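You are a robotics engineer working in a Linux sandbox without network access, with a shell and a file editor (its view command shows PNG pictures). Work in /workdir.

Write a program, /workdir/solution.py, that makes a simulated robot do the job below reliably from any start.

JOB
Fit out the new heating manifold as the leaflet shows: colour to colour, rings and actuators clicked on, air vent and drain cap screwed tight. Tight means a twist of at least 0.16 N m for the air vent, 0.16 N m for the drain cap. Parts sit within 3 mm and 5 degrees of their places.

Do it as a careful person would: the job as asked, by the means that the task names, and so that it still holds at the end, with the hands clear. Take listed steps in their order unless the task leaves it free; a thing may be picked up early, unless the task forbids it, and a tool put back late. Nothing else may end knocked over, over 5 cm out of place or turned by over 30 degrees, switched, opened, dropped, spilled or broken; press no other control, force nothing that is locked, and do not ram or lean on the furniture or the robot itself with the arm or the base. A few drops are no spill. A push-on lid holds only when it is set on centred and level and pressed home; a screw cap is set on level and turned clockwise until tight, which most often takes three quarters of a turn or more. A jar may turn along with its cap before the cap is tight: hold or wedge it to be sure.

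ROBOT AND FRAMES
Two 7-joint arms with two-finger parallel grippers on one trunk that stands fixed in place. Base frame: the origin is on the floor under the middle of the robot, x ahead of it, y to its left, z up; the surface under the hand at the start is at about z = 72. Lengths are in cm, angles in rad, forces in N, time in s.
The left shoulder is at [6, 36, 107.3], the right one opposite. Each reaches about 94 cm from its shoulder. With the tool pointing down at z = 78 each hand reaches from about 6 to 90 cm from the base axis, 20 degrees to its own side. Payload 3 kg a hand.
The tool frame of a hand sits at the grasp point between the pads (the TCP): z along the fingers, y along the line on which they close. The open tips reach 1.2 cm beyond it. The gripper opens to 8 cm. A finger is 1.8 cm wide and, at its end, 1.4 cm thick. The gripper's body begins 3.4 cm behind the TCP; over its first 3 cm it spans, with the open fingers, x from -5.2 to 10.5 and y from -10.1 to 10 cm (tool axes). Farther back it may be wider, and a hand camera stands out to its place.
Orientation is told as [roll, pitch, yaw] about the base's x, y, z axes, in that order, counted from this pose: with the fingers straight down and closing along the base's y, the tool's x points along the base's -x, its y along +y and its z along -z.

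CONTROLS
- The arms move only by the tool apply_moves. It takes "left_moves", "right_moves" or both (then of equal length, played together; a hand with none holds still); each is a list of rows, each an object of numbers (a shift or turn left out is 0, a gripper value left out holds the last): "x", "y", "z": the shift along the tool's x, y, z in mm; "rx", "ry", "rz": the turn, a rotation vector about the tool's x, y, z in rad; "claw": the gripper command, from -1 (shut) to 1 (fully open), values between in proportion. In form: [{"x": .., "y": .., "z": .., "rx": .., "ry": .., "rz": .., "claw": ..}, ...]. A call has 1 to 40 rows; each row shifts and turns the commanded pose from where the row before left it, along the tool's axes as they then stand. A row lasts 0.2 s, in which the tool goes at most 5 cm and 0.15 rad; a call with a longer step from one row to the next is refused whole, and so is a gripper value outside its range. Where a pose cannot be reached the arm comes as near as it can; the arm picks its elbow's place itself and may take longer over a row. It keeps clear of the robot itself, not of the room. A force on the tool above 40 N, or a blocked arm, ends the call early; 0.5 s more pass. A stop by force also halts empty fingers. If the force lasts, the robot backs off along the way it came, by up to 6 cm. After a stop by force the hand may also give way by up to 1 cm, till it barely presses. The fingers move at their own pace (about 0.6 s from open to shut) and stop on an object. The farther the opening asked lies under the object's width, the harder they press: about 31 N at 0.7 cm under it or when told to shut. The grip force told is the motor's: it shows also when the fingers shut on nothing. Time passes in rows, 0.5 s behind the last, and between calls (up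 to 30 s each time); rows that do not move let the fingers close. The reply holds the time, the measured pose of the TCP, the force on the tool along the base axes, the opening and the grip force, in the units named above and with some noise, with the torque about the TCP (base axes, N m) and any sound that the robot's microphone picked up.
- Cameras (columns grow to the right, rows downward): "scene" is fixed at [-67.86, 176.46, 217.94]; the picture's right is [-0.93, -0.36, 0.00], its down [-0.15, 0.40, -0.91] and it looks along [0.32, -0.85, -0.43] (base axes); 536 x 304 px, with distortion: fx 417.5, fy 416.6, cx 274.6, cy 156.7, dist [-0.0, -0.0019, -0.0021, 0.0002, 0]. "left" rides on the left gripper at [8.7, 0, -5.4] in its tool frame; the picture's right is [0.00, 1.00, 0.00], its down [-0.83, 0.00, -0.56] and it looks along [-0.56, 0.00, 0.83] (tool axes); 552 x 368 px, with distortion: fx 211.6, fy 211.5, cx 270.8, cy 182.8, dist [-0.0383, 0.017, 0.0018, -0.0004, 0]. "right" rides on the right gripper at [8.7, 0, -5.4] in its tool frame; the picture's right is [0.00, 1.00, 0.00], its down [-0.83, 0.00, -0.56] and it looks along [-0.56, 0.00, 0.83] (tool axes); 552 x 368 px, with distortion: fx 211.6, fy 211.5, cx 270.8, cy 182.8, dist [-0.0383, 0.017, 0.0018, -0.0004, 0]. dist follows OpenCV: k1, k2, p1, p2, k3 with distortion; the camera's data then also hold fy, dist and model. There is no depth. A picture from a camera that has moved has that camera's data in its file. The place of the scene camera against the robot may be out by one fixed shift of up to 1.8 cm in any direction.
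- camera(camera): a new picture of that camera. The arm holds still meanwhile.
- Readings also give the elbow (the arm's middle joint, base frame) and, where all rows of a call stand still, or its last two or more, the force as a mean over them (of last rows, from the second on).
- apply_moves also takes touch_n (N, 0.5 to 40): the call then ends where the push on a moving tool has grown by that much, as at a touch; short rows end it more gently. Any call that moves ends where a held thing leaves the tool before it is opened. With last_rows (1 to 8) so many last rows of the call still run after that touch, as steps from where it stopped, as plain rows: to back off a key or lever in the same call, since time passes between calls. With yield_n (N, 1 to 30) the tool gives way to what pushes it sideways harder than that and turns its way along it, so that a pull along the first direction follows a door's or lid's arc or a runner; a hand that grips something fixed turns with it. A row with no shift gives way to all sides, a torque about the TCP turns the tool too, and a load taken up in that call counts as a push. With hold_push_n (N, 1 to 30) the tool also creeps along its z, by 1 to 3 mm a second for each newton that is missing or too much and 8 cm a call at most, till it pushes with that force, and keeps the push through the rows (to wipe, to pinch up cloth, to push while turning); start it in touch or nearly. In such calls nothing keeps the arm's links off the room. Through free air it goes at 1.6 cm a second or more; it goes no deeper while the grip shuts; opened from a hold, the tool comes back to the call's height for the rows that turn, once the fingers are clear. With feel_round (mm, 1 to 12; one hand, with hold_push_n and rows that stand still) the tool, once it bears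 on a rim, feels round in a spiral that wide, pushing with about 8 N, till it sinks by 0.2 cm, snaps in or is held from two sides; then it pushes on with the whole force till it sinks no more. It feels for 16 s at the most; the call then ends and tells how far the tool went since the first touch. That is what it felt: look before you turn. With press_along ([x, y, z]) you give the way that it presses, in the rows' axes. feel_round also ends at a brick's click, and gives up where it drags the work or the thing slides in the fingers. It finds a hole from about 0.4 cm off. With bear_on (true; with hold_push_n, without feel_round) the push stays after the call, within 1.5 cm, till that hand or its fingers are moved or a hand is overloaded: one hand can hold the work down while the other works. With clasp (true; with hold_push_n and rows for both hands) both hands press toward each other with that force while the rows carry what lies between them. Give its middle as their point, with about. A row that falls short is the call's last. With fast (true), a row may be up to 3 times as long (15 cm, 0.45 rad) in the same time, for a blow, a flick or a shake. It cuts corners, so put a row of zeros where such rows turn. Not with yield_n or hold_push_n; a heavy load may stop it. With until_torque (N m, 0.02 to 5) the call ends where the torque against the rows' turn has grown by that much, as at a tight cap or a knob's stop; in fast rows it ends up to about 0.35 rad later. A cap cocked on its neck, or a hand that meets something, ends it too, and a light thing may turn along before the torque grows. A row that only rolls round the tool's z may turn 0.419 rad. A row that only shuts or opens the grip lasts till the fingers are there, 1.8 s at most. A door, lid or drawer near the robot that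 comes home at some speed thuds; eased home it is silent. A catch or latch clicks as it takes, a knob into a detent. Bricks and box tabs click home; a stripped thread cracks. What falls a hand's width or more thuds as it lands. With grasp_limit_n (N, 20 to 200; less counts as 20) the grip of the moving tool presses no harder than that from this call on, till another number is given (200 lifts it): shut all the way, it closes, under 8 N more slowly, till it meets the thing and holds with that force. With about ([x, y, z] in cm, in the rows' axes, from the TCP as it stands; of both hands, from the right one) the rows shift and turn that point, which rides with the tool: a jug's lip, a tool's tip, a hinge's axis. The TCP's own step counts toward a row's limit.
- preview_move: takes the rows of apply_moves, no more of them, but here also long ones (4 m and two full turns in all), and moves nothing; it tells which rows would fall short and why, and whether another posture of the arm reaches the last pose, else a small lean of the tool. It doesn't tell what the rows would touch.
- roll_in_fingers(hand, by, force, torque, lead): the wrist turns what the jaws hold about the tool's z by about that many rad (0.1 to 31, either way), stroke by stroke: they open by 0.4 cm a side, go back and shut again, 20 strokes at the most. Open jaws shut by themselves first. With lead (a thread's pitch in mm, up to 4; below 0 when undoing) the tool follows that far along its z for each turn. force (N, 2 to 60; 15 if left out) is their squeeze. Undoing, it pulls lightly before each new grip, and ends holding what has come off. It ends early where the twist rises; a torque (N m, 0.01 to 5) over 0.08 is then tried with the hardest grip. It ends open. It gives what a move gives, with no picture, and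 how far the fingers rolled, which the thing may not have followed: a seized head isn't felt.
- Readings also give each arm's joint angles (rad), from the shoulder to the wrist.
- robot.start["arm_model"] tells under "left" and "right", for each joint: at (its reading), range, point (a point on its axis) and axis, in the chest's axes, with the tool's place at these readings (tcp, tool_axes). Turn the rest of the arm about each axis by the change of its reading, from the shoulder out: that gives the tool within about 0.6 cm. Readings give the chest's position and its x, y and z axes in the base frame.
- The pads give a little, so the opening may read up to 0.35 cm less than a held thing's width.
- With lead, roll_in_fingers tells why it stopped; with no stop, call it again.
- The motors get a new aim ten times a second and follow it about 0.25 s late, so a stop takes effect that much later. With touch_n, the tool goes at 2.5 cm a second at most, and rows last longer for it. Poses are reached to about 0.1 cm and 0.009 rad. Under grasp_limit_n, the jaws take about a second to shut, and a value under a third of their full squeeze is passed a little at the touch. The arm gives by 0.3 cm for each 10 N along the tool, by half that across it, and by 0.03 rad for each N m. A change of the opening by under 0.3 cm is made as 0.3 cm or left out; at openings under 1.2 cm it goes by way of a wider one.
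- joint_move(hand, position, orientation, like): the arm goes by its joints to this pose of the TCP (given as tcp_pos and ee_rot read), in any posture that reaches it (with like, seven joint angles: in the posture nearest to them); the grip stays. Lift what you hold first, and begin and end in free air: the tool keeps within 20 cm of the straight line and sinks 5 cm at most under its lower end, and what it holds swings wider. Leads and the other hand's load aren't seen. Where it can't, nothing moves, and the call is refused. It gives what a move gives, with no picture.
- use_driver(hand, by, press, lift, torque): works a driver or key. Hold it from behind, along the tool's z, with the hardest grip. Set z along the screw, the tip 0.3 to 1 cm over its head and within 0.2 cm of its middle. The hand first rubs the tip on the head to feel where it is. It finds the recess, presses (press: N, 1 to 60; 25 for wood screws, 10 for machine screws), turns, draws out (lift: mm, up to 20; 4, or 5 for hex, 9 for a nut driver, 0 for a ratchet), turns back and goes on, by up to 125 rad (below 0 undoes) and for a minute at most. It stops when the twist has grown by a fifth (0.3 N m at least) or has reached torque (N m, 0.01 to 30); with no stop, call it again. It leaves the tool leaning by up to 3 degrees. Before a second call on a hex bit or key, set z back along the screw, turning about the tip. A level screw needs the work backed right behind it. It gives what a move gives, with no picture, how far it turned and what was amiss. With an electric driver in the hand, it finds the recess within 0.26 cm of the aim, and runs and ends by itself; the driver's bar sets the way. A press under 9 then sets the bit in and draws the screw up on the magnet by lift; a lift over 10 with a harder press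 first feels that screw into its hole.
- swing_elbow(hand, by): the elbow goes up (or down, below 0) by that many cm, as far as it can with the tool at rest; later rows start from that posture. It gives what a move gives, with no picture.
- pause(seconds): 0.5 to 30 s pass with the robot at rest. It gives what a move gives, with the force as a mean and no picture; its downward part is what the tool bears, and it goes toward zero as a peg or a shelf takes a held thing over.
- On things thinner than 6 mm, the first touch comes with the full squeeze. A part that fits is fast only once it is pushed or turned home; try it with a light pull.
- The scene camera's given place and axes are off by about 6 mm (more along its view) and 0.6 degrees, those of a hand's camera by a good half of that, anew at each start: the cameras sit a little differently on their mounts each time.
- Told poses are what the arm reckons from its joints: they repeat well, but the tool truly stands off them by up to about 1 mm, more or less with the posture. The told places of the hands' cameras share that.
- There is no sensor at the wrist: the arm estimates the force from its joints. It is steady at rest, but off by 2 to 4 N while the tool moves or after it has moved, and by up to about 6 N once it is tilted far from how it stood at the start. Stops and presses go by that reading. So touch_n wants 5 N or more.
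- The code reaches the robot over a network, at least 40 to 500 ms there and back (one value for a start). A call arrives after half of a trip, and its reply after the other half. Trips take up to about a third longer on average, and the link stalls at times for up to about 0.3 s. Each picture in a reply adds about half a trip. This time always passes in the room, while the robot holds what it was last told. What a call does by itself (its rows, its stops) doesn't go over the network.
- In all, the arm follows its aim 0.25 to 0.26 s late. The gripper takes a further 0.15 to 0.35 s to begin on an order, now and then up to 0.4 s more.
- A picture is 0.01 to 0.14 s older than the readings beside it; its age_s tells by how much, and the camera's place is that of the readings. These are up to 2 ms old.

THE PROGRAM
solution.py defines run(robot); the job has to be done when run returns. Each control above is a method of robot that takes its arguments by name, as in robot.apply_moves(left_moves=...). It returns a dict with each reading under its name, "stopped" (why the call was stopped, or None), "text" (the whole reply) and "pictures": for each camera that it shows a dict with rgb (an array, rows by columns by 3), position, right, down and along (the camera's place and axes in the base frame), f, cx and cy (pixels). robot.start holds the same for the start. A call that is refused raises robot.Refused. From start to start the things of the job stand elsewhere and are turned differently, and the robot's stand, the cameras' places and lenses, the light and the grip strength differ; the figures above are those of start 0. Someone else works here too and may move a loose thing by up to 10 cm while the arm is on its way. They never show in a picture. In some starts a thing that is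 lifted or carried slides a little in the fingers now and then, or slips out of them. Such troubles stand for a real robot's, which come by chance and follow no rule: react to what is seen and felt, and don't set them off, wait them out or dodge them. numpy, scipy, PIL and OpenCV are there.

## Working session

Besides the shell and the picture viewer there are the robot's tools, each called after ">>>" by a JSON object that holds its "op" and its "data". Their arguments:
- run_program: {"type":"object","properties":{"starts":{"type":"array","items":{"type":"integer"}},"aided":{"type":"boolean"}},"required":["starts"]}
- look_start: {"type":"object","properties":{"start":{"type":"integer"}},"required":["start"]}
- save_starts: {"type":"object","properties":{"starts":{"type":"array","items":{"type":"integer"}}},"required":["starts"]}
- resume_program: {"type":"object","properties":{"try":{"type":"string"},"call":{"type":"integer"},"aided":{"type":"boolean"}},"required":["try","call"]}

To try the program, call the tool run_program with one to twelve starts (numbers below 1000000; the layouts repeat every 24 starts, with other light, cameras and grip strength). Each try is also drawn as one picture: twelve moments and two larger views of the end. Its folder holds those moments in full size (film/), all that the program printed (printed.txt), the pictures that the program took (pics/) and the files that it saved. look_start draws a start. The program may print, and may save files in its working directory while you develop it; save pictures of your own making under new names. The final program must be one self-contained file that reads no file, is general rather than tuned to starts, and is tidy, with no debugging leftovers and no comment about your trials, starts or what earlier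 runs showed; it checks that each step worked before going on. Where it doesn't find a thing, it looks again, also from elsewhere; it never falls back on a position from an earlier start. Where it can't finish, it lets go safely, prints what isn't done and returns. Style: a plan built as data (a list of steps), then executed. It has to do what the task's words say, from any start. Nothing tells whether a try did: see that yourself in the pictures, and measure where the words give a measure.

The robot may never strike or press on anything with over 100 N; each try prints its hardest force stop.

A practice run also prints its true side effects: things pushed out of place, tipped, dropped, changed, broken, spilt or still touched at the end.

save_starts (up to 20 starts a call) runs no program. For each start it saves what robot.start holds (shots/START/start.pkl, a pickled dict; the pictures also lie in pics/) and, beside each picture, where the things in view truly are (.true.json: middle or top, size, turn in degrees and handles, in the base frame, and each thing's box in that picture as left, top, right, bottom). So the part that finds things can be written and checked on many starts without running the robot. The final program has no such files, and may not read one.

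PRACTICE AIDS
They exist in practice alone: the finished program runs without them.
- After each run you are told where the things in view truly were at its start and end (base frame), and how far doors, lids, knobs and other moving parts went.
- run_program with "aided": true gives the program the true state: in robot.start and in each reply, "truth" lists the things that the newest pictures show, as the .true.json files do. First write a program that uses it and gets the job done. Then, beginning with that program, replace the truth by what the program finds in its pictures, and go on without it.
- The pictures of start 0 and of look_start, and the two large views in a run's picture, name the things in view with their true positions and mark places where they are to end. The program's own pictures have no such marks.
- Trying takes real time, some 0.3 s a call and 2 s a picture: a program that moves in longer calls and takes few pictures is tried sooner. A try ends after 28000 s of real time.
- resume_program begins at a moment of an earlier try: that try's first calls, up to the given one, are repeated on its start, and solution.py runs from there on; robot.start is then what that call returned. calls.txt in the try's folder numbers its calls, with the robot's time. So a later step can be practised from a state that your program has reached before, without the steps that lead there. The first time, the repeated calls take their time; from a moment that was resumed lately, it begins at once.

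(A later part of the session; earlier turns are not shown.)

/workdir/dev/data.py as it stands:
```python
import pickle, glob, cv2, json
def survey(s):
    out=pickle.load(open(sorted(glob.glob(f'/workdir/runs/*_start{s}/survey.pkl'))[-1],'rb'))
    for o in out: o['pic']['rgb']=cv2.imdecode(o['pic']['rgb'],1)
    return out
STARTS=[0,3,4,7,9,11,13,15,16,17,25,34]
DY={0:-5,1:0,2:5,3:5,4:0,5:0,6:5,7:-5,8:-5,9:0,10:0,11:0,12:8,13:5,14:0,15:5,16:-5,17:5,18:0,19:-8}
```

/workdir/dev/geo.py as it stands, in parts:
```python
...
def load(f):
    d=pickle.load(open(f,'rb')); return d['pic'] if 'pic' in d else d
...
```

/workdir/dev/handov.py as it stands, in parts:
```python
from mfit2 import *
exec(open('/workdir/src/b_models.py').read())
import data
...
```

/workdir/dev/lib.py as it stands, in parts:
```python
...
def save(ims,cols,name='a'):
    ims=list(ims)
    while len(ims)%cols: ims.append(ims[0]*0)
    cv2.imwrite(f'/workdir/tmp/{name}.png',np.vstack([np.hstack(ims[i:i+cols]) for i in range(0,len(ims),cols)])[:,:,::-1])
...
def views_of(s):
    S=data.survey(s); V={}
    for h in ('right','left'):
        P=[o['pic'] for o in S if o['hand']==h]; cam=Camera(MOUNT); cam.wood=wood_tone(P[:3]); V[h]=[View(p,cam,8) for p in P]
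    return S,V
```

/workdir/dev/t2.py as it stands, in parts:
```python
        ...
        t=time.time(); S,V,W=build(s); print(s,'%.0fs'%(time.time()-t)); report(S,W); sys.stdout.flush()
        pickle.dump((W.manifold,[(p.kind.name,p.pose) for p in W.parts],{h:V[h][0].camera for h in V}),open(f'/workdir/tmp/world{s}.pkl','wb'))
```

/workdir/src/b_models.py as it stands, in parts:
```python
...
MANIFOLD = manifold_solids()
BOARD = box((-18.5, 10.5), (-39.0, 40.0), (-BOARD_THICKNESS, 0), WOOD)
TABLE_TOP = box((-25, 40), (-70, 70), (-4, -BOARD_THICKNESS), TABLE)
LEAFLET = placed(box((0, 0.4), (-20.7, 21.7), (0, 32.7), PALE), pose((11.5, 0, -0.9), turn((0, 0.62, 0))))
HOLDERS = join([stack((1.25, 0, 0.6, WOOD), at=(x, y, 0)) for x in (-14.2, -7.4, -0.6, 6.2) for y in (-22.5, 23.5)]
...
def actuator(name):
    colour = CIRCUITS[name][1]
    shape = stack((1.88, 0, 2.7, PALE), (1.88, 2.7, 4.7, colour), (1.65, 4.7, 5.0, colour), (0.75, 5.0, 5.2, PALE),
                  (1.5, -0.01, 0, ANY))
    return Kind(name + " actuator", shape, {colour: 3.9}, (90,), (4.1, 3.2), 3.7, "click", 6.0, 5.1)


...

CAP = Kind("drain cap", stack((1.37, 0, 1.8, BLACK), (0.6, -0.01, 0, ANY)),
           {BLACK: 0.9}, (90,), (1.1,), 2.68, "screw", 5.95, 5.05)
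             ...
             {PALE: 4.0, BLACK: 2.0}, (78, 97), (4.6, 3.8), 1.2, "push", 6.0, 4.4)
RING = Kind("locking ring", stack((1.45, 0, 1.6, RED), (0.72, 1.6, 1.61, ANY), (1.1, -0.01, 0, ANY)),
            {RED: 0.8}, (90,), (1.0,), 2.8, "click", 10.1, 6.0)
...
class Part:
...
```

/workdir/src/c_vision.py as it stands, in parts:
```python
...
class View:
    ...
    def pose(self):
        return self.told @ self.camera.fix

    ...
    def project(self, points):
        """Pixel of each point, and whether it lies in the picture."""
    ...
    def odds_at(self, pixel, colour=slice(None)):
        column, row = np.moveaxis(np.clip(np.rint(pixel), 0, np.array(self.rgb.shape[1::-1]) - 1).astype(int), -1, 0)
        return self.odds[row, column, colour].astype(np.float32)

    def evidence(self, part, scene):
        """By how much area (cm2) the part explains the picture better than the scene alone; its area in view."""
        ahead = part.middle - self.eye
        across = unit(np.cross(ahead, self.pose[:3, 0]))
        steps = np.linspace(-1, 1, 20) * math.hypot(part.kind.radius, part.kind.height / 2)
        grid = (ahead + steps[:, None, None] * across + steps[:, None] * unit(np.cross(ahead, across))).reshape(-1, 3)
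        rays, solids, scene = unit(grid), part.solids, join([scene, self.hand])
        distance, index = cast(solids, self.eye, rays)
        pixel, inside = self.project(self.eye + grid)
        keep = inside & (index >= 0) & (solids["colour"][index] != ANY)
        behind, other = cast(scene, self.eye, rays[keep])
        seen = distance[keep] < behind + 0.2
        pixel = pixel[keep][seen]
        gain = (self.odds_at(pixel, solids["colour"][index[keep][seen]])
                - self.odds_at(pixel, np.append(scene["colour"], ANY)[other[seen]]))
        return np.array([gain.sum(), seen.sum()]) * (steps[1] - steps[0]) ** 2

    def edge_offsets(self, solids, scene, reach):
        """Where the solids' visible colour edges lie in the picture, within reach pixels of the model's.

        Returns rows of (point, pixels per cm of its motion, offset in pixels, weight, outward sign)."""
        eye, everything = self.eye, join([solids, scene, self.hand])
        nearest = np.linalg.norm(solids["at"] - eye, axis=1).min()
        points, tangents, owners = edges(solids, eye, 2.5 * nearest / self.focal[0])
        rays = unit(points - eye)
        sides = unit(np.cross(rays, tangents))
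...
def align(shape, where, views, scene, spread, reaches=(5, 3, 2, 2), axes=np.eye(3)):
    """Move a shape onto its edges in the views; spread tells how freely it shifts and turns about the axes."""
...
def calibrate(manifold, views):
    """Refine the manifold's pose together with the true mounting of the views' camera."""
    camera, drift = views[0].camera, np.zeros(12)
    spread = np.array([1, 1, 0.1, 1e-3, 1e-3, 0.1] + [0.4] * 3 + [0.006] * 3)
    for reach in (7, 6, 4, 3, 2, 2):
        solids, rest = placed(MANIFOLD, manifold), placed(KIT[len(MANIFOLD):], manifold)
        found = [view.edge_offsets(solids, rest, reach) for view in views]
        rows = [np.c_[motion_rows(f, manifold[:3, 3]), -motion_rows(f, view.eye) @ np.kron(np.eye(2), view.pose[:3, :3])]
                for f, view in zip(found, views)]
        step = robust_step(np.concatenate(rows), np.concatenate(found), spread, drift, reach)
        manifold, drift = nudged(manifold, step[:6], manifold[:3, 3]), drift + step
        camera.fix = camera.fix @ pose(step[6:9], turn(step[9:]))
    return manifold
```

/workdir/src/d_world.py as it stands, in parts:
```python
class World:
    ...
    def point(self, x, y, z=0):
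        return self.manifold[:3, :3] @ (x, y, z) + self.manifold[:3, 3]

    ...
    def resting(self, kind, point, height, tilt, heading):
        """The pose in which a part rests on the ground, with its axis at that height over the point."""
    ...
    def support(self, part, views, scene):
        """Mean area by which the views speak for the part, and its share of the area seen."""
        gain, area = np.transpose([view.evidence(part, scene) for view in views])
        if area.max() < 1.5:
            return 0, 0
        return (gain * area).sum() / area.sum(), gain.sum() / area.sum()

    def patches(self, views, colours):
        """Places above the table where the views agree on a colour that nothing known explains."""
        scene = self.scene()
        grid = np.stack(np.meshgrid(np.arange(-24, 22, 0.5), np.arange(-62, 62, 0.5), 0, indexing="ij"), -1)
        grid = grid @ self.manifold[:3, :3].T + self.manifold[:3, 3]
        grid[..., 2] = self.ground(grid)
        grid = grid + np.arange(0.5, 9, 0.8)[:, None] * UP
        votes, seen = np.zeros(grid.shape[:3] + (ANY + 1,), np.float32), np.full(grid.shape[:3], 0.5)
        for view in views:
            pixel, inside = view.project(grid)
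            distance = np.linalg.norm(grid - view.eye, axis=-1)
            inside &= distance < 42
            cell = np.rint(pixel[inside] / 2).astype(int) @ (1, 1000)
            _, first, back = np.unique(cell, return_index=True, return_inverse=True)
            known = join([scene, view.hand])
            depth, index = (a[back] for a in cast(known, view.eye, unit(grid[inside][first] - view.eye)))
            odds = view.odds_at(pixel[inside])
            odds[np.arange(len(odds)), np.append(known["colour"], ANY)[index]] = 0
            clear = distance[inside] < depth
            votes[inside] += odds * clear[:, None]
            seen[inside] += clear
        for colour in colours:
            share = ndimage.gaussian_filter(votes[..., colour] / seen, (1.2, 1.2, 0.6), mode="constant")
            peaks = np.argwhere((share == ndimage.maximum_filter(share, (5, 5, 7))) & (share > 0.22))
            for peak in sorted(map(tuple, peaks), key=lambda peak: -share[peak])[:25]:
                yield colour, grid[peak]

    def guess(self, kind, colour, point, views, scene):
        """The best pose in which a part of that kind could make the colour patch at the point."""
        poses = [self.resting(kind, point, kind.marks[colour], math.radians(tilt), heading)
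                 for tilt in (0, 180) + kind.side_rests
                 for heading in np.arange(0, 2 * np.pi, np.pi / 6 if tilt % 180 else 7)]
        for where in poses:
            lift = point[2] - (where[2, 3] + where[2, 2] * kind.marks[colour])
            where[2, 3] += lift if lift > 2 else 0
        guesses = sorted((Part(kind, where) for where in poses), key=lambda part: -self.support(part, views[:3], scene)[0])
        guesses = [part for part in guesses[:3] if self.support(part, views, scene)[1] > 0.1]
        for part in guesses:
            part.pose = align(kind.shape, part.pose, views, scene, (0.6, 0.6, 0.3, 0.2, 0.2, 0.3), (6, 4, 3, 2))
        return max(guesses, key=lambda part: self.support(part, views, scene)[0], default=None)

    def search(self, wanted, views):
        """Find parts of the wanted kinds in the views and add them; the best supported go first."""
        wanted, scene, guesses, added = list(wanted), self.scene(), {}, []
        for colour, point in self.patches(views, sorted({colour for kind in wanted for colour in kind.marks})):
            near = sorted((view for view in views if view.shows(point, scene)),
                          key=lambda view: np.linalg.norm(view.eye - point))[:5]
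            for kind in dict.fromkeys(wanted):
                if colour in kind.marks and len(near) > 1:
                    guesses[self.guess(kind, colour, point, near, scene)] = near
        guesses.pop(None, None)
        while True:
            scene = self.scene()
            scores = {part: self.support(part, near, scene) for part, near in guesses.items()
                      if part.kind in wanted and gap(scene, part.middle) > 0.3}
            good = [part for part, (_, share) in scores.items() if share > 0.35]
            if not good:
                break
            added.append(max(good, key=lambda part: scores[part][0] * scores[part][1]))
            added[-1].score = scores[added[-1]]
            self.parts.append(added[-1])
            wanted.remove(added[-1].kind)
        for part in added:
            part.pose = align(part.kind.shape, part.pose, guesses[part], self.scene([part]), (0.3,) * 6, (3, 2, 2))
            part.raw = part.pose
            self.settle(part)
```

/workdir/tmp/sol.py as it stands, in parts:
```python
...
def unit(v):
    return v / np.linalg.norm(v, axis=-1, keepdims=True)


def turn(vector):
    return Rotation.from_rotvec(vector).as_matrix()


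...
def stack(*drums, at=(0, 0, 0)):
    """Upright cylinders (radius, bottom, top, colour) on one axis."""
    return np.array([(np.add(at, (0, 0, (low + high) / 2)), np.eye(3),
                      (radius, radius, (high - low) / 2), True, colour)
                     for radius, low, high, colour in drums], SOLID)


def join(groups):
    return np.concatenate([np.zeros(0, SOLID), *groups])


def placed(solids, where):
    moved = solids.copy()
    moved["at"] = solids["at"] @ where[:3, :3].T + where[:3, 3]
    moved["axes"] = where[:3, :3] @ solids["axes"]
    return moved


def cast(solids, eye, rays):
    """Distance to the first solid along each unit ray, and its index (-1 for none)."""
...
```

```bash
cd /workdir && python3 - <<'E'
s=open('src/c_vision.py').read()
a=s.index('    def evidence'); b=s.index('    def edge_offsets')
s=s[:a]+'''    def evidence(self, part, scene):
        """Area (cm2) that the part explains better than the scene alone does, and its area in view.

        Its colours spilling past its outline count against it."""
        ahead = part.middle - self.eye
        across = unit(np.cross(ahead, self.pose[:3, 0]))
        steps = np.linspace(-1, 1, 26) * (math.hypot(part.kind.radius, part.kind.height / 2) + 0.5)
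        grid = (ahead + steps[:, None, None] * across + steps[:, None] * unit(np.cross(ahead, across))).reshape(-1, 3)
        rays, solids, scene = unit(grid), part.solids, join([scene, self.hand])
        distance, index = cast(solids, self.eye, rays)
        pixel, inside = self.project(self.eye + grid)
        keep = inside & cv2.dilate((index >= 0).reshape(26, 26).astype(np.uint8), np.ones((5, 5))).ravel().astype(bool)
        behind, other = cast(scene, self.eye, rays[keep])
        odds, index, row = self.odds_at(pixel[keep]), index[keep], np.arange(keep.sum())
        before = odds[row, np.append(scene["colour"], ANY)[other]]
        own = solids["colour"][index]
        seen = (index >= 0) & (distance[keep] < behind + 0.2)
        gain = np.where(own == ANY, 1, odds[row, own]) - before
        spill = np.maximum(odds[:, list(part.kind.marks)].max(1) - before, 0)[(index < 0) & (other < len(scene) - len(self.hand))]
        return np.array([gain[seen].sum() - 0.5 * spill.sum(), seen.sum()]) * (steps[1] - steps[0]) ** 2

'''+s[b:]
open('src/c_vision.py','w').write(s)
s=open('src/d_world.py').read()
s=s.replace('''        for where in poses:
            lift = point[2] - (where[2, 3] + where[2, 2] * kind.marks[colour])
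            where[2, 3] += lift if lift > 2 else 0
''','''        if gap(placed(MANIFOLD, self.manifold), point) < kind.height:
            poses += [pose(point - where[:3, 2] * kind.marks[colour], where[:3, :3]) for where in poses]
''')
s=s.replace('''        return max(guesses, key=lambda part: self.support(part, views, scene)[0], default=None)''','''        guesses = [part for part in guesses if gap(scene, part.middle) < math.hypot(kind.radius, kind.height / 2) + 0.3]
        return max(guesses, key=lambda part: self.support(part, views, scene)[0], default=None)''')
s=s.replace("np.arange(-24, 22, 0.5), np.arange(-62, 62, 0.5)","np.arange(-25, 22, 0.5), np.arange(-62, 62, 0.5)")
open('src/d_world.py','w').write(s)
s=open('src/b_models.py').read()
s=s.replace('''LEAFLET = placed(box((0, 0.4), (-20.7, 21.7), (0, 32.7), PALE), pose((11.5, 0, -0.9), turn((0, 0.62, 0))))''','''LEAFLET = join([placed(box((0, 0.4), (-20.7, 21.7), (0, 32.7), PALE), pose((11.5, 0, -0.9), turn((0, 0.62, 0)))),
                box((11.8, 23), (-20.7, 21.7), (-0.9, -0.6), PALE)])''')
open('src/b_models.py','w').write(s)
E
cat > dev/t2all.sh <<'E'
cd /workdir/dev; export OMP_NUM_THREADS=1
python3 t2.py 0 3 4 7 9 11 > ../tmp/o1 2>&1 & sleep 2; python3 t2.py 13 15 16 17 25 34 > ../tmp/o2 2>&1; wait; cat ../tmp/o1 ../tmp/o2
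E
bash dev/t2all.sh
```

```text
0 26s
   valve insert [80.3, 17.4, 74.4] 0 err [-0.18 -0.08  0.16] tilt 0 raw 5 dz -0.10 [3.42 0.64]
   locking ring [73.2, 15.8, 73.7] 0 err [-0.08 -0.06 -0.01] tilt 164 raw 164 dz -0.01 [6.68 0.86]
   locking ring [68.4, 23.3, 73.7] 0 err [-0.1  -0.02  0.11] tilt 180 raw 178 dz -0.04 [6.78 0.88]
   locking ring [90.8, 19.0, 72.8] 0 err [-0.16  0.    0.  ] tilt 116 raw 116 dz 0.00 [4.75 0.79]
   locking ring [90.3, 26.1, 73.3] 20 err [-0.17 -0.05 -0.3 ] tilt 121 raw 121 dz -0.30 [5.5  0.86]
   (no truth) air vent [ 82.8 -33.2  74.5] tilt 90 [10.38  0.82]
   (no truth) drain cap [ 70.3 -32.2  73.9] tilt 180 [4.87 0.67]
   n 20 xy err med 0.08 max 0.20 min share 0.57
3 30s
   valve insert [86.5, 37.7, 74.4] 0 err [-0.03  0.12  0.29] tilt 165 raw 165 dz 0.29 [3.04 0.6 ]
   locking ring [64.6, 34.8, 73.7] 0 err [-0.    0.1  -0.02] tilt 180 raw 178 dz 0.06 [6.6  0.87]
   locking ring [87.2, 29.8, 73.7] 0 err [-0.04  0.18  0.14] tilt 118 raw 118 dz 0.14 [6.18 0.82]
   locking ring [80.2, 32.1, 73.7] 0 err [0.04 0.12 0.04] tilt 169 raw 169 dz 0.04 [6.78 0.88]
   (no truth) air vent [ 78.1 -24.8  75.4] tilt 0 [9.51 0.84]
   (no truth) locking ring [91.8 36.1 72.8] tilt 121 [6.43 0.84]
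   (no truth) drain cap [ 73.  -25.9  73.8] tilt 180 [5.07 0.74]
   n 20 xy err med 0.11 max 0.18 min share 0.57
4 28s
   valve insert [76.3, 23.9, 74.4] 0 err [ 0.24 -0.09  0.1 ] tilt 0 raw 4 dz -0.05 [3.36 0.63]
   locking ring [63.8, 31.1, 73.7] 0 err [ 0.07 -0.08  0.05] tilt 180 raw 178 dz -0.04 [6.65 0.88]
   locking ring [71.4, 29.8, 73.7] 0 err [ 0.1  -0.1   0.05] tilt 180 raw 177 dz -0.00 [6.93 0.9 ]
   locking ring [78.2, 29.8, 73.7] 0 err [ 0.1  -0.08  0.05] tilt 180 raw 177 dz 0.05 [7.   0.89]
   (no truth) air vent [ 75.5 -24.5  74.4] tilt 90 [10.13  0.85]
   (no truth) locking ring [83.5 26.1 73.8] tilt 66 [5.97 0.81]
   (no truth) drain cap [83.9 60.2 73.5] tilt 79 [5.06 0.66]
   n 20 xy err med 0.10 max 0.26 min share 0.59
7 27s
   valve insert [91.3, 24.4, 73.5] 0 err [ 0.45 -0.13  0.09] tilt 61 raw 61 dz 0.09 [2.32 0.47]
   locking ring [74.1, 16.5, 73.7] 0 err [0.01 0.   0.15] tilt 180 raw 178 dz -0.02 [6.89 0.87]
   locking ring [71.4, 24.8, 73.7] 0 err [-0.01 -0.03  0.15] tilt 180 raw 177 dz -0.03 [6.98 0.9 ]
   locking ring [68.7, 18.6, 73.7] 0 err [0.07 0.01 0.15] tilt 180 raw 177 dz -0.07 [6.98 0.9 ]
   locking ring [86.2, 27.2, 73.7] 0 err [-0.06 -0.06 -0.09] tilt 109 raw 109 dz -0.09 [6.17 0.83]
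   (no truth) air vent [ 78.  -33.   74.5] tilt 90 [10.75  0.84]
   (no truth) drain cap [ 71.5 -34.9  73.9] tilt 180 [5.09 0.71]
   n 20 xy err med 0.07 max 0.47 min share 0.47
9 29s
   locking ring [64.6, 29.8, 73.7] 0 err [ 0.01 -0.11 -0.  ] tilt 180 raw 176 dz -0.02 [6.38 0.83]
   locking ring [70.0, 27.3, 73.7] 0 err [ 0.03 -0.07 -0.  ] tilt 180 raw 176 dz -0.03 [6.65 0.87]
   MISSING green actuator [85.0, -36.6, 75.5]
   locking ring [76.6, 25.2, 73.7] 0 err [ 0.06 -0.12  0.03] tilt 171 raw 171 dz 0.03 [6.75 0.88]
   blue actuator [71.4, -36.6, 75.5] 0 err [ 0.04 -0.09 -0.32] tilt 177 raw 177 dz -0.32 [7.33 0.42]
   (no truth) air vent [ 77.6 -31.3  74.4] tilt 90 [10.48  0.83]
   (no truth) locking ring [91.3 26.7 72.9] tilt 103 [5.88 0.77]
   (no truth) drain cap [ 84.2 -31.   73.8] tilt 180 [4.32 0.59]
   n 19 xy err med 0.15 max 0.20 min share 0.42
11 29s
   valve insert [92.3, 28.7, 73.0] 80 err [-0.28  0.02  0.29] tilt 72 raw 72 dz 0.29 [2.43 0.45]
   MISSING red actuator [78.2, -36.6, 75.5]
   locking ring [71.4, 29.8, 73.7] 0 err [-0.02 -0.01 -0.  ] tilt 180 raw 179 dz 0.03 [6.81 0.88]
   locking ring [78.4, 26.2, 73.7] 0 err [-0.15 -0.05  0.22] tilt 76 raw 76 dz 0.22 [4.57 0.7 ]
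   (no truth) blue actuator [ 70.6 -39.3  74.8] tilt 90 [17.56  0.89]
   (no truth) air vent [ 83.9 -33.9  74.4] tilt 90 [9.91 0.78]
   (no truth) locking ring [83.4 26.3 73.8] tilt 116 [5.96 0.79]
   (no truth) drain cap [ 73.2 -29.2  73.8] tilt 180 [4.64 0.64]
   n 19 xy err med 0.05 max 0.28 min share 0.45
13 30s
   locking ring [64.6, 34.8, 73.7] 0 err [ 0.01 -0.02  0.11] tilt 180 raw 177 dz 0.07 [6.59 0.88]
   locking ring [70.4, 36.9, 73.7] 0 err [ 0.01 -0.01  0.11] tilt 180 raw 179 dz 0.05 [6.92 0.9 ]
   locking ring [78.2, 34.8, 73.7] 0 err [ 0.01 -0.02  0.09] tilt 169 raw 169 dz 0.09 [6.93 0.89]
   (no truth) air vent [ 78.2 -24.8  75.6] tilt 0 [9.03 0.8 ]
   (no truth) drain cap [85.2 64.8 73.7] tilt 81 [5.03 0.67]
   n 20 xy err med 0.05 max 0.15 min share 0.47
15 27s
   locking ring [63.4, 33.7, 73.7] 0 err [0.   0.03 0.05] tilt 180 raw 178 dz 0.04 [6.16 0.81]
   locking ring [74.6, 36.3, 73.7] 0 err [-0.    0.06  0.05] tilt 180 raw 178 dz 0.02 [6.84 0.89]
   MISSING green actuator [85.0, -31.6, 75.5]
   locking ring [83.1, 33.9, 73.7] 0 err [0.03 0.03 0.04] tilt 121 raw 121 dz 0.04 [6.25 0.81]
   (no truth) blue actuator [ 71.1 -29.9  74.8] tilt 90 [17.9   0.91]
   (no truth) air vent [ 78.2 -24.8  75.5] tilt 0 [8.59 0.75]
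   (no truth) locking ring [90.8 37.1 72.8] tilt 84 [4.93 0.79]
   (no truth) drain cap [ 70.8 -23.4  73.8] tilt 180 [5.19 0.72]
   n 19 xy err med 0.04 max 0.12 min share 0.49
16 27s
   locking ring [64.6, 24.8, 73.7] 0 err [ 0.06 -0.05 -0.03] tilt 82 raw 82 dz -0.03 [5.35 0.75]
   locking ring [71.4, 24.8, 73.7] 0 err [ 0.06 -0.03 -0.01] tilt 180 raw 178 dz 0.01 [6.76 0.87]
   locking ring [76.7, 22.6, 73.7] 0 err [ 0.1  -0.04  0.01] tilt 167 raw 167 dz 0.01 [6.74 0.87]
   (no truth) blue actuator [ 71.  -43.5  74.8] tilt 90 [17.47  0.87]
   (no truth) air vent [ 79.2 -31.4  74.4] tilt 90 [10.16  0.81]
   (no truth) locking ring [83.7 27.6 73.6] tilt 118 [6.4  0.81]
   (no truth) drain cap [ 69.  -34.3  73.8] tilt 180 [4.72 0.66]
   n 20 xy err med 0.09 max 0.20 min share 0.50
17 29s
   locking ring [76.5, 30.3, 73.7] 0 err [ 0.03 -0.05  0.02] tilt 167 raw 167 dz 0.02 [6.85 0.87]
   locking ring [66.7, 36.8, 73.7] 0 err [-0.01  0.02  0.03] tilt 180 raw 179 dz -0.02 [6.73 0.9 ]
   locking ring [91.6, 37.0, 72.8] 0 err [-0.09  0.01  0.02] tilt 116 raw 116 dz 0.02 [6.44 0.83]
   (no truth) blue actuator [ 83.4 -24.3  74.8] tilt 90 [16.95  0.83]
   (no truth) air vent [ 69.6 -32.4  74.4] tilt 104 [7.83 0.62]
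   (no truth) locking ring [82.9 36.  73.7] tilt 118 [5.92 0.77]
   (no truth) drain cap [ 72.7 -26.7  73.8] tilt 180 [4.58 0.69]
   n 20 xy err med 0.06 max 0.14 min share 0.56
25 27s
   red actuator [78.2, -36.6, 75.5] 0 err [-24.13 -15.53  -1.59] tilt 90 raw 89 dz -1.50 [7.88 0.45]
   locking ring [62.4, 31.2, 73.7] 0 err [0.06 0.02 0.04] tilt 180 raw 178 dz -0.07 [6.73 0.89]
   locking ring [90.2, 25.1, 73.3] 22 err [-0.11  0.01 -0.23] tilt 120 raw 120 dz -0.23 [5.55 0.83]
   locking ring [79.9, 31.1, 73.7] 0 err [ 0.09  0.04 -0.04] tilt 169 raw 169 dz -0.04 [6.78 0.87]
   locking ring [91.5, 30.9, 72.8] 0 err [ 0.05  0.   -0.1 ] tilt 112 raw 112 dz -0.10 [6.06 0.83]
   (no truth) air vent [ 83.5 -30.7  74.4] tilt 90 [9.96 0.82]
   (no truth) red actuator [ 54.1 -52.1  73.9] tilt 90 [7.88 0.45]
   (no truth) drain cap [83.8 60.1 73.5] tilt 80 [5.1  0.67]
   n 20 xy err med 0.06 max 28.70 min share 0.45
34 28s
   locking ring [64.6, 29.8, 73.7] 0 err [ 0.02 -0.07 -0.03] tilt 180 raw 174 dz -0.07 [6.66 0.88]
   locking ring [75.2, 20.8, 73.7] 0 err [-0.01 -0.06  0.02] tilt 173 raw 173 dz 0.02 [6.77 0.86]
   locking ring [78.3, 31.8, 73.7] 0 err [-0.01 -0.07 -0.03] tilt 180 raw 178 dz -0.01 [6.95 0.88]
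   locking ring [85.0, 29.8, 73.7] 0 err [-0.04 -0.11 -0.13] tilt 113 raw 113 dz -0.13 [6.23 0.81]
   (no truth) air vent [ 83.9 -30.1  74.3] tilt 90 [9.42 0.79]
   (no truth) drain cap [ 67.3 -30.5  73.8] tilt 180 [4.25 0.58]
   n 20 xy err med 0.06 max 0.13 min share 0.54
```

```bash
cd /workdir/dev && cat > t3.py <<'E'
from lib import *
ims=[]
for s in (0,3,4):
    S,V=views_of(s); m,parts,cams=pickle.load(open(f'/workdir/tmp/world{s}.pkl','rb'))
    X,Y=np.meshgrid(np.arange(45,-30,-.125),np.arange(90,-90,-.125),indexing='ij'); G=np.stack([X,Y,X*0-.9],-1)+m[:3,3]
    acc=np.zeros(X.shape+(3,)); w=np.zeros(X.shape)+1e-9
    for h in V:
        for v in V[h]:
            v.camera=cams[h]; uv,ins=v.project(G); uv=uv.astype('f4'); k=ins*((uv[...,1]<235)|((abs(uv[...,0]-271)<70)&(uv[...,1]<335)))*(np.linalg.norm(G-v.eye,axis=-1)/30)**-8
            acc+=cv2.remap(v.rgb,uv[...,0],uv[...,1],1)*k[...,None]; w+=k
    im=(acc/w[...,None]).astype('u1')
    for y in range(-80,90,10): cv2.putText(im,str(y),(int((90-y)*8),20),0,.5,(255,255,0)); im[:30,int((90-y)*8)]=255
    for x in range(-20,45,10): cv2.putText(im,str(x),(2,int((45-x)*8)),0,.5,(255,255,0)); im[int((45-x)*8),:30]=255
    ims.append(im)
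save(ims,1)
E
python3 t3.py
```

```text
(no output)
```

View /workdir/tmp/a.png

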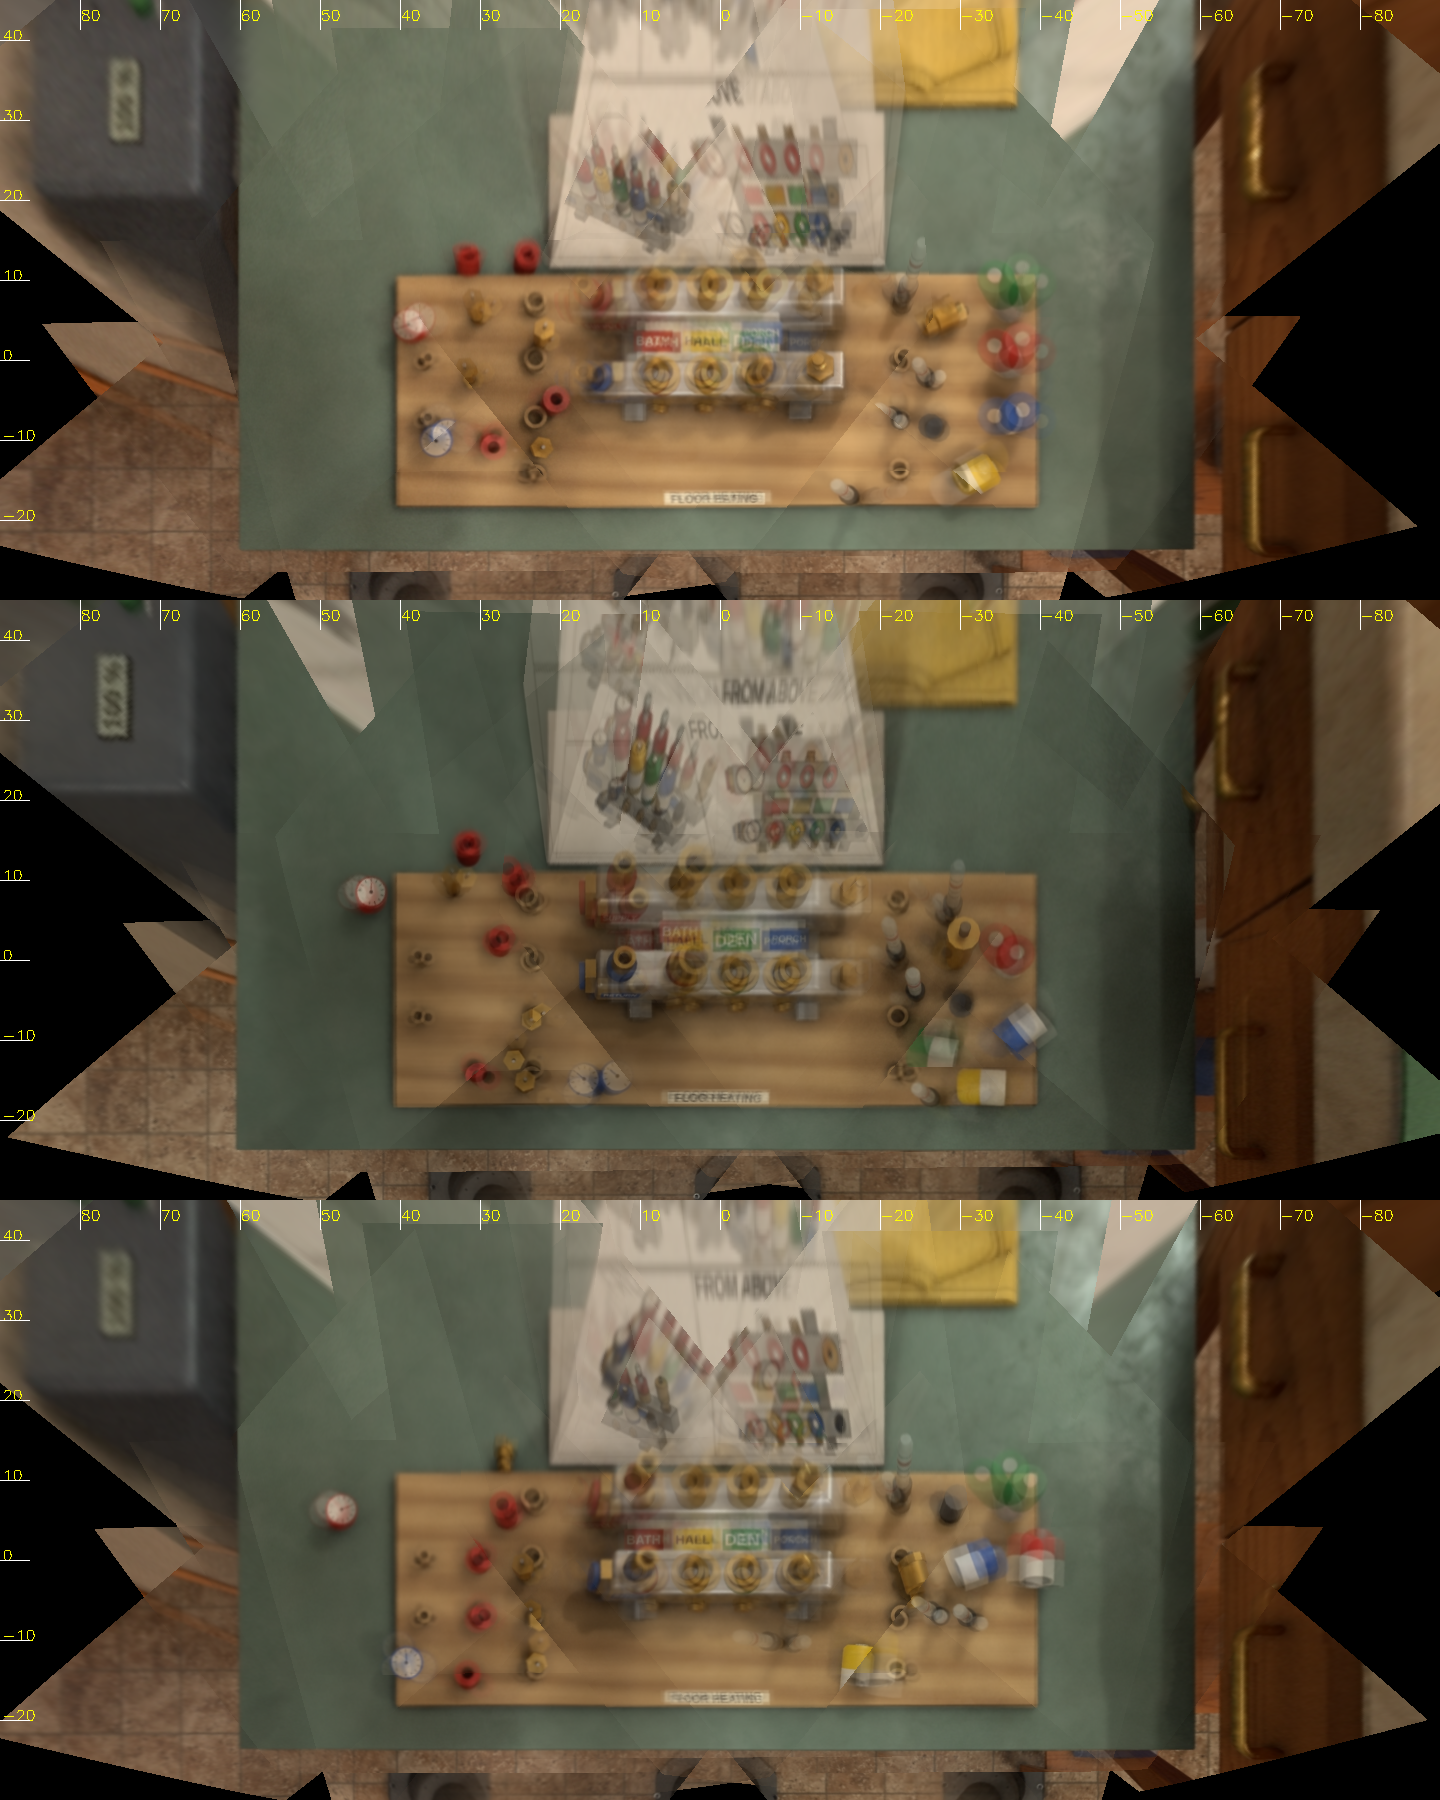

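```bash
cd /workdir && python3 - <<'E'
s=open('src/b_models.py').read()
s=s.replace("box((-25, 40), (-70, 70), (-4","box((-23.5, 50), (-59, 60), (-4").replace("box((11.8, 23), (-20.7, 21.7), (-0.9, -0.6), PALE)","box((11.7, 30.7), (-20.5, 21.5), (-0.9, -0.7), PALE)")
s=s.replace("box((0, 0.4), (-20.7, 21.7), (0, 32.7), PALE)","box((0, 0.4), (-20.5, 21.5), (0, 32.7), PALE)")
s=s.replace("BOARD = box((-18.5, 10.5), (-39.0, 40.0)","BOARD = box((-18.3, 10.4), (-39.1, 40.1)")
s=s.replace(''', (0.75, 5.0, 5.2, PALE),
                  (1.5, -0.01, 0, ANY))''',''', (0.75, 5.0, 5.2, PALE))''')
s=s.replace("stack((1.37, 0, 1.8, BLACK), (0.6, -0.01, 0, ANY))","stack((1.37, 0, 1.8, BLACK))")
s=s.replace("stack((1.45, 0, 1.6, RED), (0.72, 1.6, 1.61, ANY), (1.1, -0.01, 0, ANY))","stack((1.45, 0, 1.6, RED))")
open('src/b_models.py','w').write(s)
s=open('src/c_vision.py').read()
s=s.replace('''        before = odds[row, np.append(scene["colour"], ANY)[other]]
        own = solids["colour"][index]
        seen = (index >= 0) & (distance[keep] < behind + 0.2)
        gain = np.where(own == ANY, 1, odds[row, own]) - before
        spill = np.maximum(odds[:, list(part.kind.marks)].max(1) - before, 0)[(index < 0) & (other < len(scene) - len(self.hand))]
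''','''        before = odds[row, scene["colour"][other]]
        known = (other >= 0) & (scene["colour"][other] != ANY)
        seen = (other >= 0) & (index >= 0) & (distance[keep] < behind + 0.2)
        gain = odds[row, solids["colour"][index]] - before
        spill = np.maximum(odds[:, list(part.kind.marks)].max(1) - before, 0)[known & (index < 0)]
''')
open('src/c_vision.py','w').write(s)
s=open('src/d_world.py').read()
a=s.index('    def guess'); b=s.index('    def search')
s=s[:a]+'''    def guess(self, kind, colour, point, views, scene):
        """The best pose in which a part of that kind could make the colour patch at the point."""
        mark, guesses = kind.marks[colour], []
        for tilt in (0, 180) + kind.side_rests:
            poses = [self.resting(kind, point, mark, math.radians(tilt), heading)
                     for heading in np.arange(0, 2 * np.pi, np.pi / 6 if tilt % 180 else 7)]
            if gap(placed(MANIFOLD, self.manifold), point) < kind.height:
                poses += [pose(point - where[:3, 2] * mark, where[:3, :3]) for where in poses]
            part = max((Part(kind, where) for where in poses), key=lambda part: self.support(part, views[:3], scene)[0])
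            if self.support(part, views, scene)[1] > 0:
                for reaches, spread in (((7, 5), (0.6, 0.6, 0.1, 0.03, 0.03, 0.3)), ((3, 2), (0.3, 0.3, 0.2, 0.1, 0.1, 0.1))):
                    part.pose = align(kind.shape, part.pose, views, scene, spread, reaches)
                if gap(scene, part.middle) < math.hypot(kind.radius, kind.height / 2) + 0.3:
                    guesses.append((self.support(part, views, scene)[0] * (1.05 if tilt == 0 else 1), part))
        return max(guesses, key=lambda guess: guess[0], default=(0, None))[1]

'''+s[b:]
s=s.replace("np.arange(-25, 22, 0.5), np.arange(-62, 62, 0.5)","np.arange(-23.5, 24, 0.5), np.arange(-58, 59, 0.5)")
s=s.replace("            inside &= distance < 42\n","            inside &= distance < 42\n").replace("clear = distance[inside] < depth","clear = (distance[inside] < depth) & (index >= 0)")
s=s.replace('np.append(known["colour"], ANY)[index]','known["colour"][index]')
open('src/d_world.py','w').write(s)
E
bash dev/t2all.sh | grep -v 'no truth.*\(vent\|actuator\)'
```

```text
0 25s
   valve insert [83.4, 24.9, 74.4] 0 err [-0.11 -0.06 -0.21] tilt 3 raw 3 dz -0.21 [3.37 0.62]
   locking ring [90.3, 26.1, 73.3] 20 err [-0.08 -0.05 -0.26] tilt 13 raw 13 dz -0.26 [5.66 0.88]
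   (no truth) drain cap [ 70.3 -32.2  73.9] tilt 0 [4.72 0.65]
   n 20 xy err med 0.08 max 0.19 min share 0.57
3 28s
   (no truth) locking ring [91.9 36.  72.8] tilt 0 [6.08 0.8 ]
   (no truth) drain cap [ 73.  -25.9  73.8] tilt 0 [5.03 0.73]
   n 20 xy err med 0.11 max 0.17 min share 0.58
4 24s
   valve insert [76.3, 23.9, 74.4] 0 err [ 0.24 -0.08  0.1 ] tilt 0 raw 4 dz -0.05 [3.4  0.64]
   (no truth) locking ring [83.5 26.1 73.7] tilt 0 [6.7  0.85]
   (no truth) drain cap [ 84.1 -29.   73.8] tilt 0 [4.55 0.6 ]
   n 20 xy err med 0.11 max 0.25 min share 0.60
7 24s
   valve insert [91.3, 24.4, 73.5] 0 err [ 0.02  0.   -0.11] tilt 4 raw 4 dz -0.11 [3.06 0.54]
   (no truth) drain cap [ 71.5 -34.9  73.9] tilt 0 [4.97 0.69]
   n 20 xy err med 0.07 max 0.13 min share 0.54
9 26s
   (no truth) locking ring [91.4 26.7 72.8] tilt 0 [5.65 0.73]
   (no truth) drain cap [ 84.2 -31.   73.8] tilt 0 [4.14 0.57]
   n 20 xy err med 0.16 max 0.20 min share 0.53
11 24s
   valve insert [92.3, 28.7, 73.0] 80 err [-0.28  0.01  0.26] tilt 72 raw 72 dz 0.26 [2.39 0.45]
   (no truth) locking ring [83.4 26.3 73.7] tilt 0 [6.29 0.8 ]
   (no truth) drain cap [ 73.2 -29.2  73.8] tilt 0 [4.53 0.62]
   n 20 xy err med 0.04 max 0.28 min share 0.45
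13 25s
   (no truth) drain cap [ 71.4 -24.8  73.9] tilt 0 [4.67 0.64]
   n 20 xy err med 0.05 max 0.15 min share 0.47
15 25s
   (no truth) locking ring [91.1 37.1 72.8] tilt 0 [5.99 0.83]
   (no truth) drain cap [ 70.8 -23.4  73.8] tilt 0 [5.1  0.71]
   n 20 xy err med 0.04 max 0.12 min share 0.49
16 25s
   (no truth) locking ring [83.7 27.6 73.7] tilt 0 [6.27 0.8 ]
   (no truth) drain cap [ 69.  -34.3  73.8] tilt 0 [4.44 0.62]
   n 20 xy err med 0.09 max 0.16 min share 0.50
17 25s
   (no truth) locking ring [82.9 36.  73.7] tilt 0 [6.03 0.77]
   (no truth) drain cap [ 72.7 -26.7  73.8] tilt 0 [4.49 0.67]
   n 20 xy err med 0.05 max 0.14 min share 0.57
25 22s
   locking ring [90.2, 25.1, 73.3] 22 err [-0.02  0.01 -0.18] tilt 13 raw 13 dz -0.18 [5.86 0.87]
   (no truth) drain cap [ 67.4 -23.2  73.8] tilt 0 [4.75 0.64]
   n 20 xy err med 0.06 max 0.16 min share 0.48
34 25s
   (no truth) drain cap [ 67.3 -30.5  73.8] tilt 0 [4.1  0.56]
   n 20 xy err med 0.06 max 0.13 min share 0.54
```

```bash
cd /workdir && cp runs/011_start0/solution.py solution.py && sed -i 's/spread = np.array(\[1, 1, 0.1, 1e-3, 1e-3, 0.1\]/spread = np.array([1, 1, 0.01, 2e-4, 2e-4, 0.1]/' src/c_vision.py && sed -i 's/STARTS=.*/STARTS=[0,25,2,3,4,5,6,7,8,9,34,11,12,13,14,15,16,17,18,19]/' dev/data.py
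```

```text
(no output)
```

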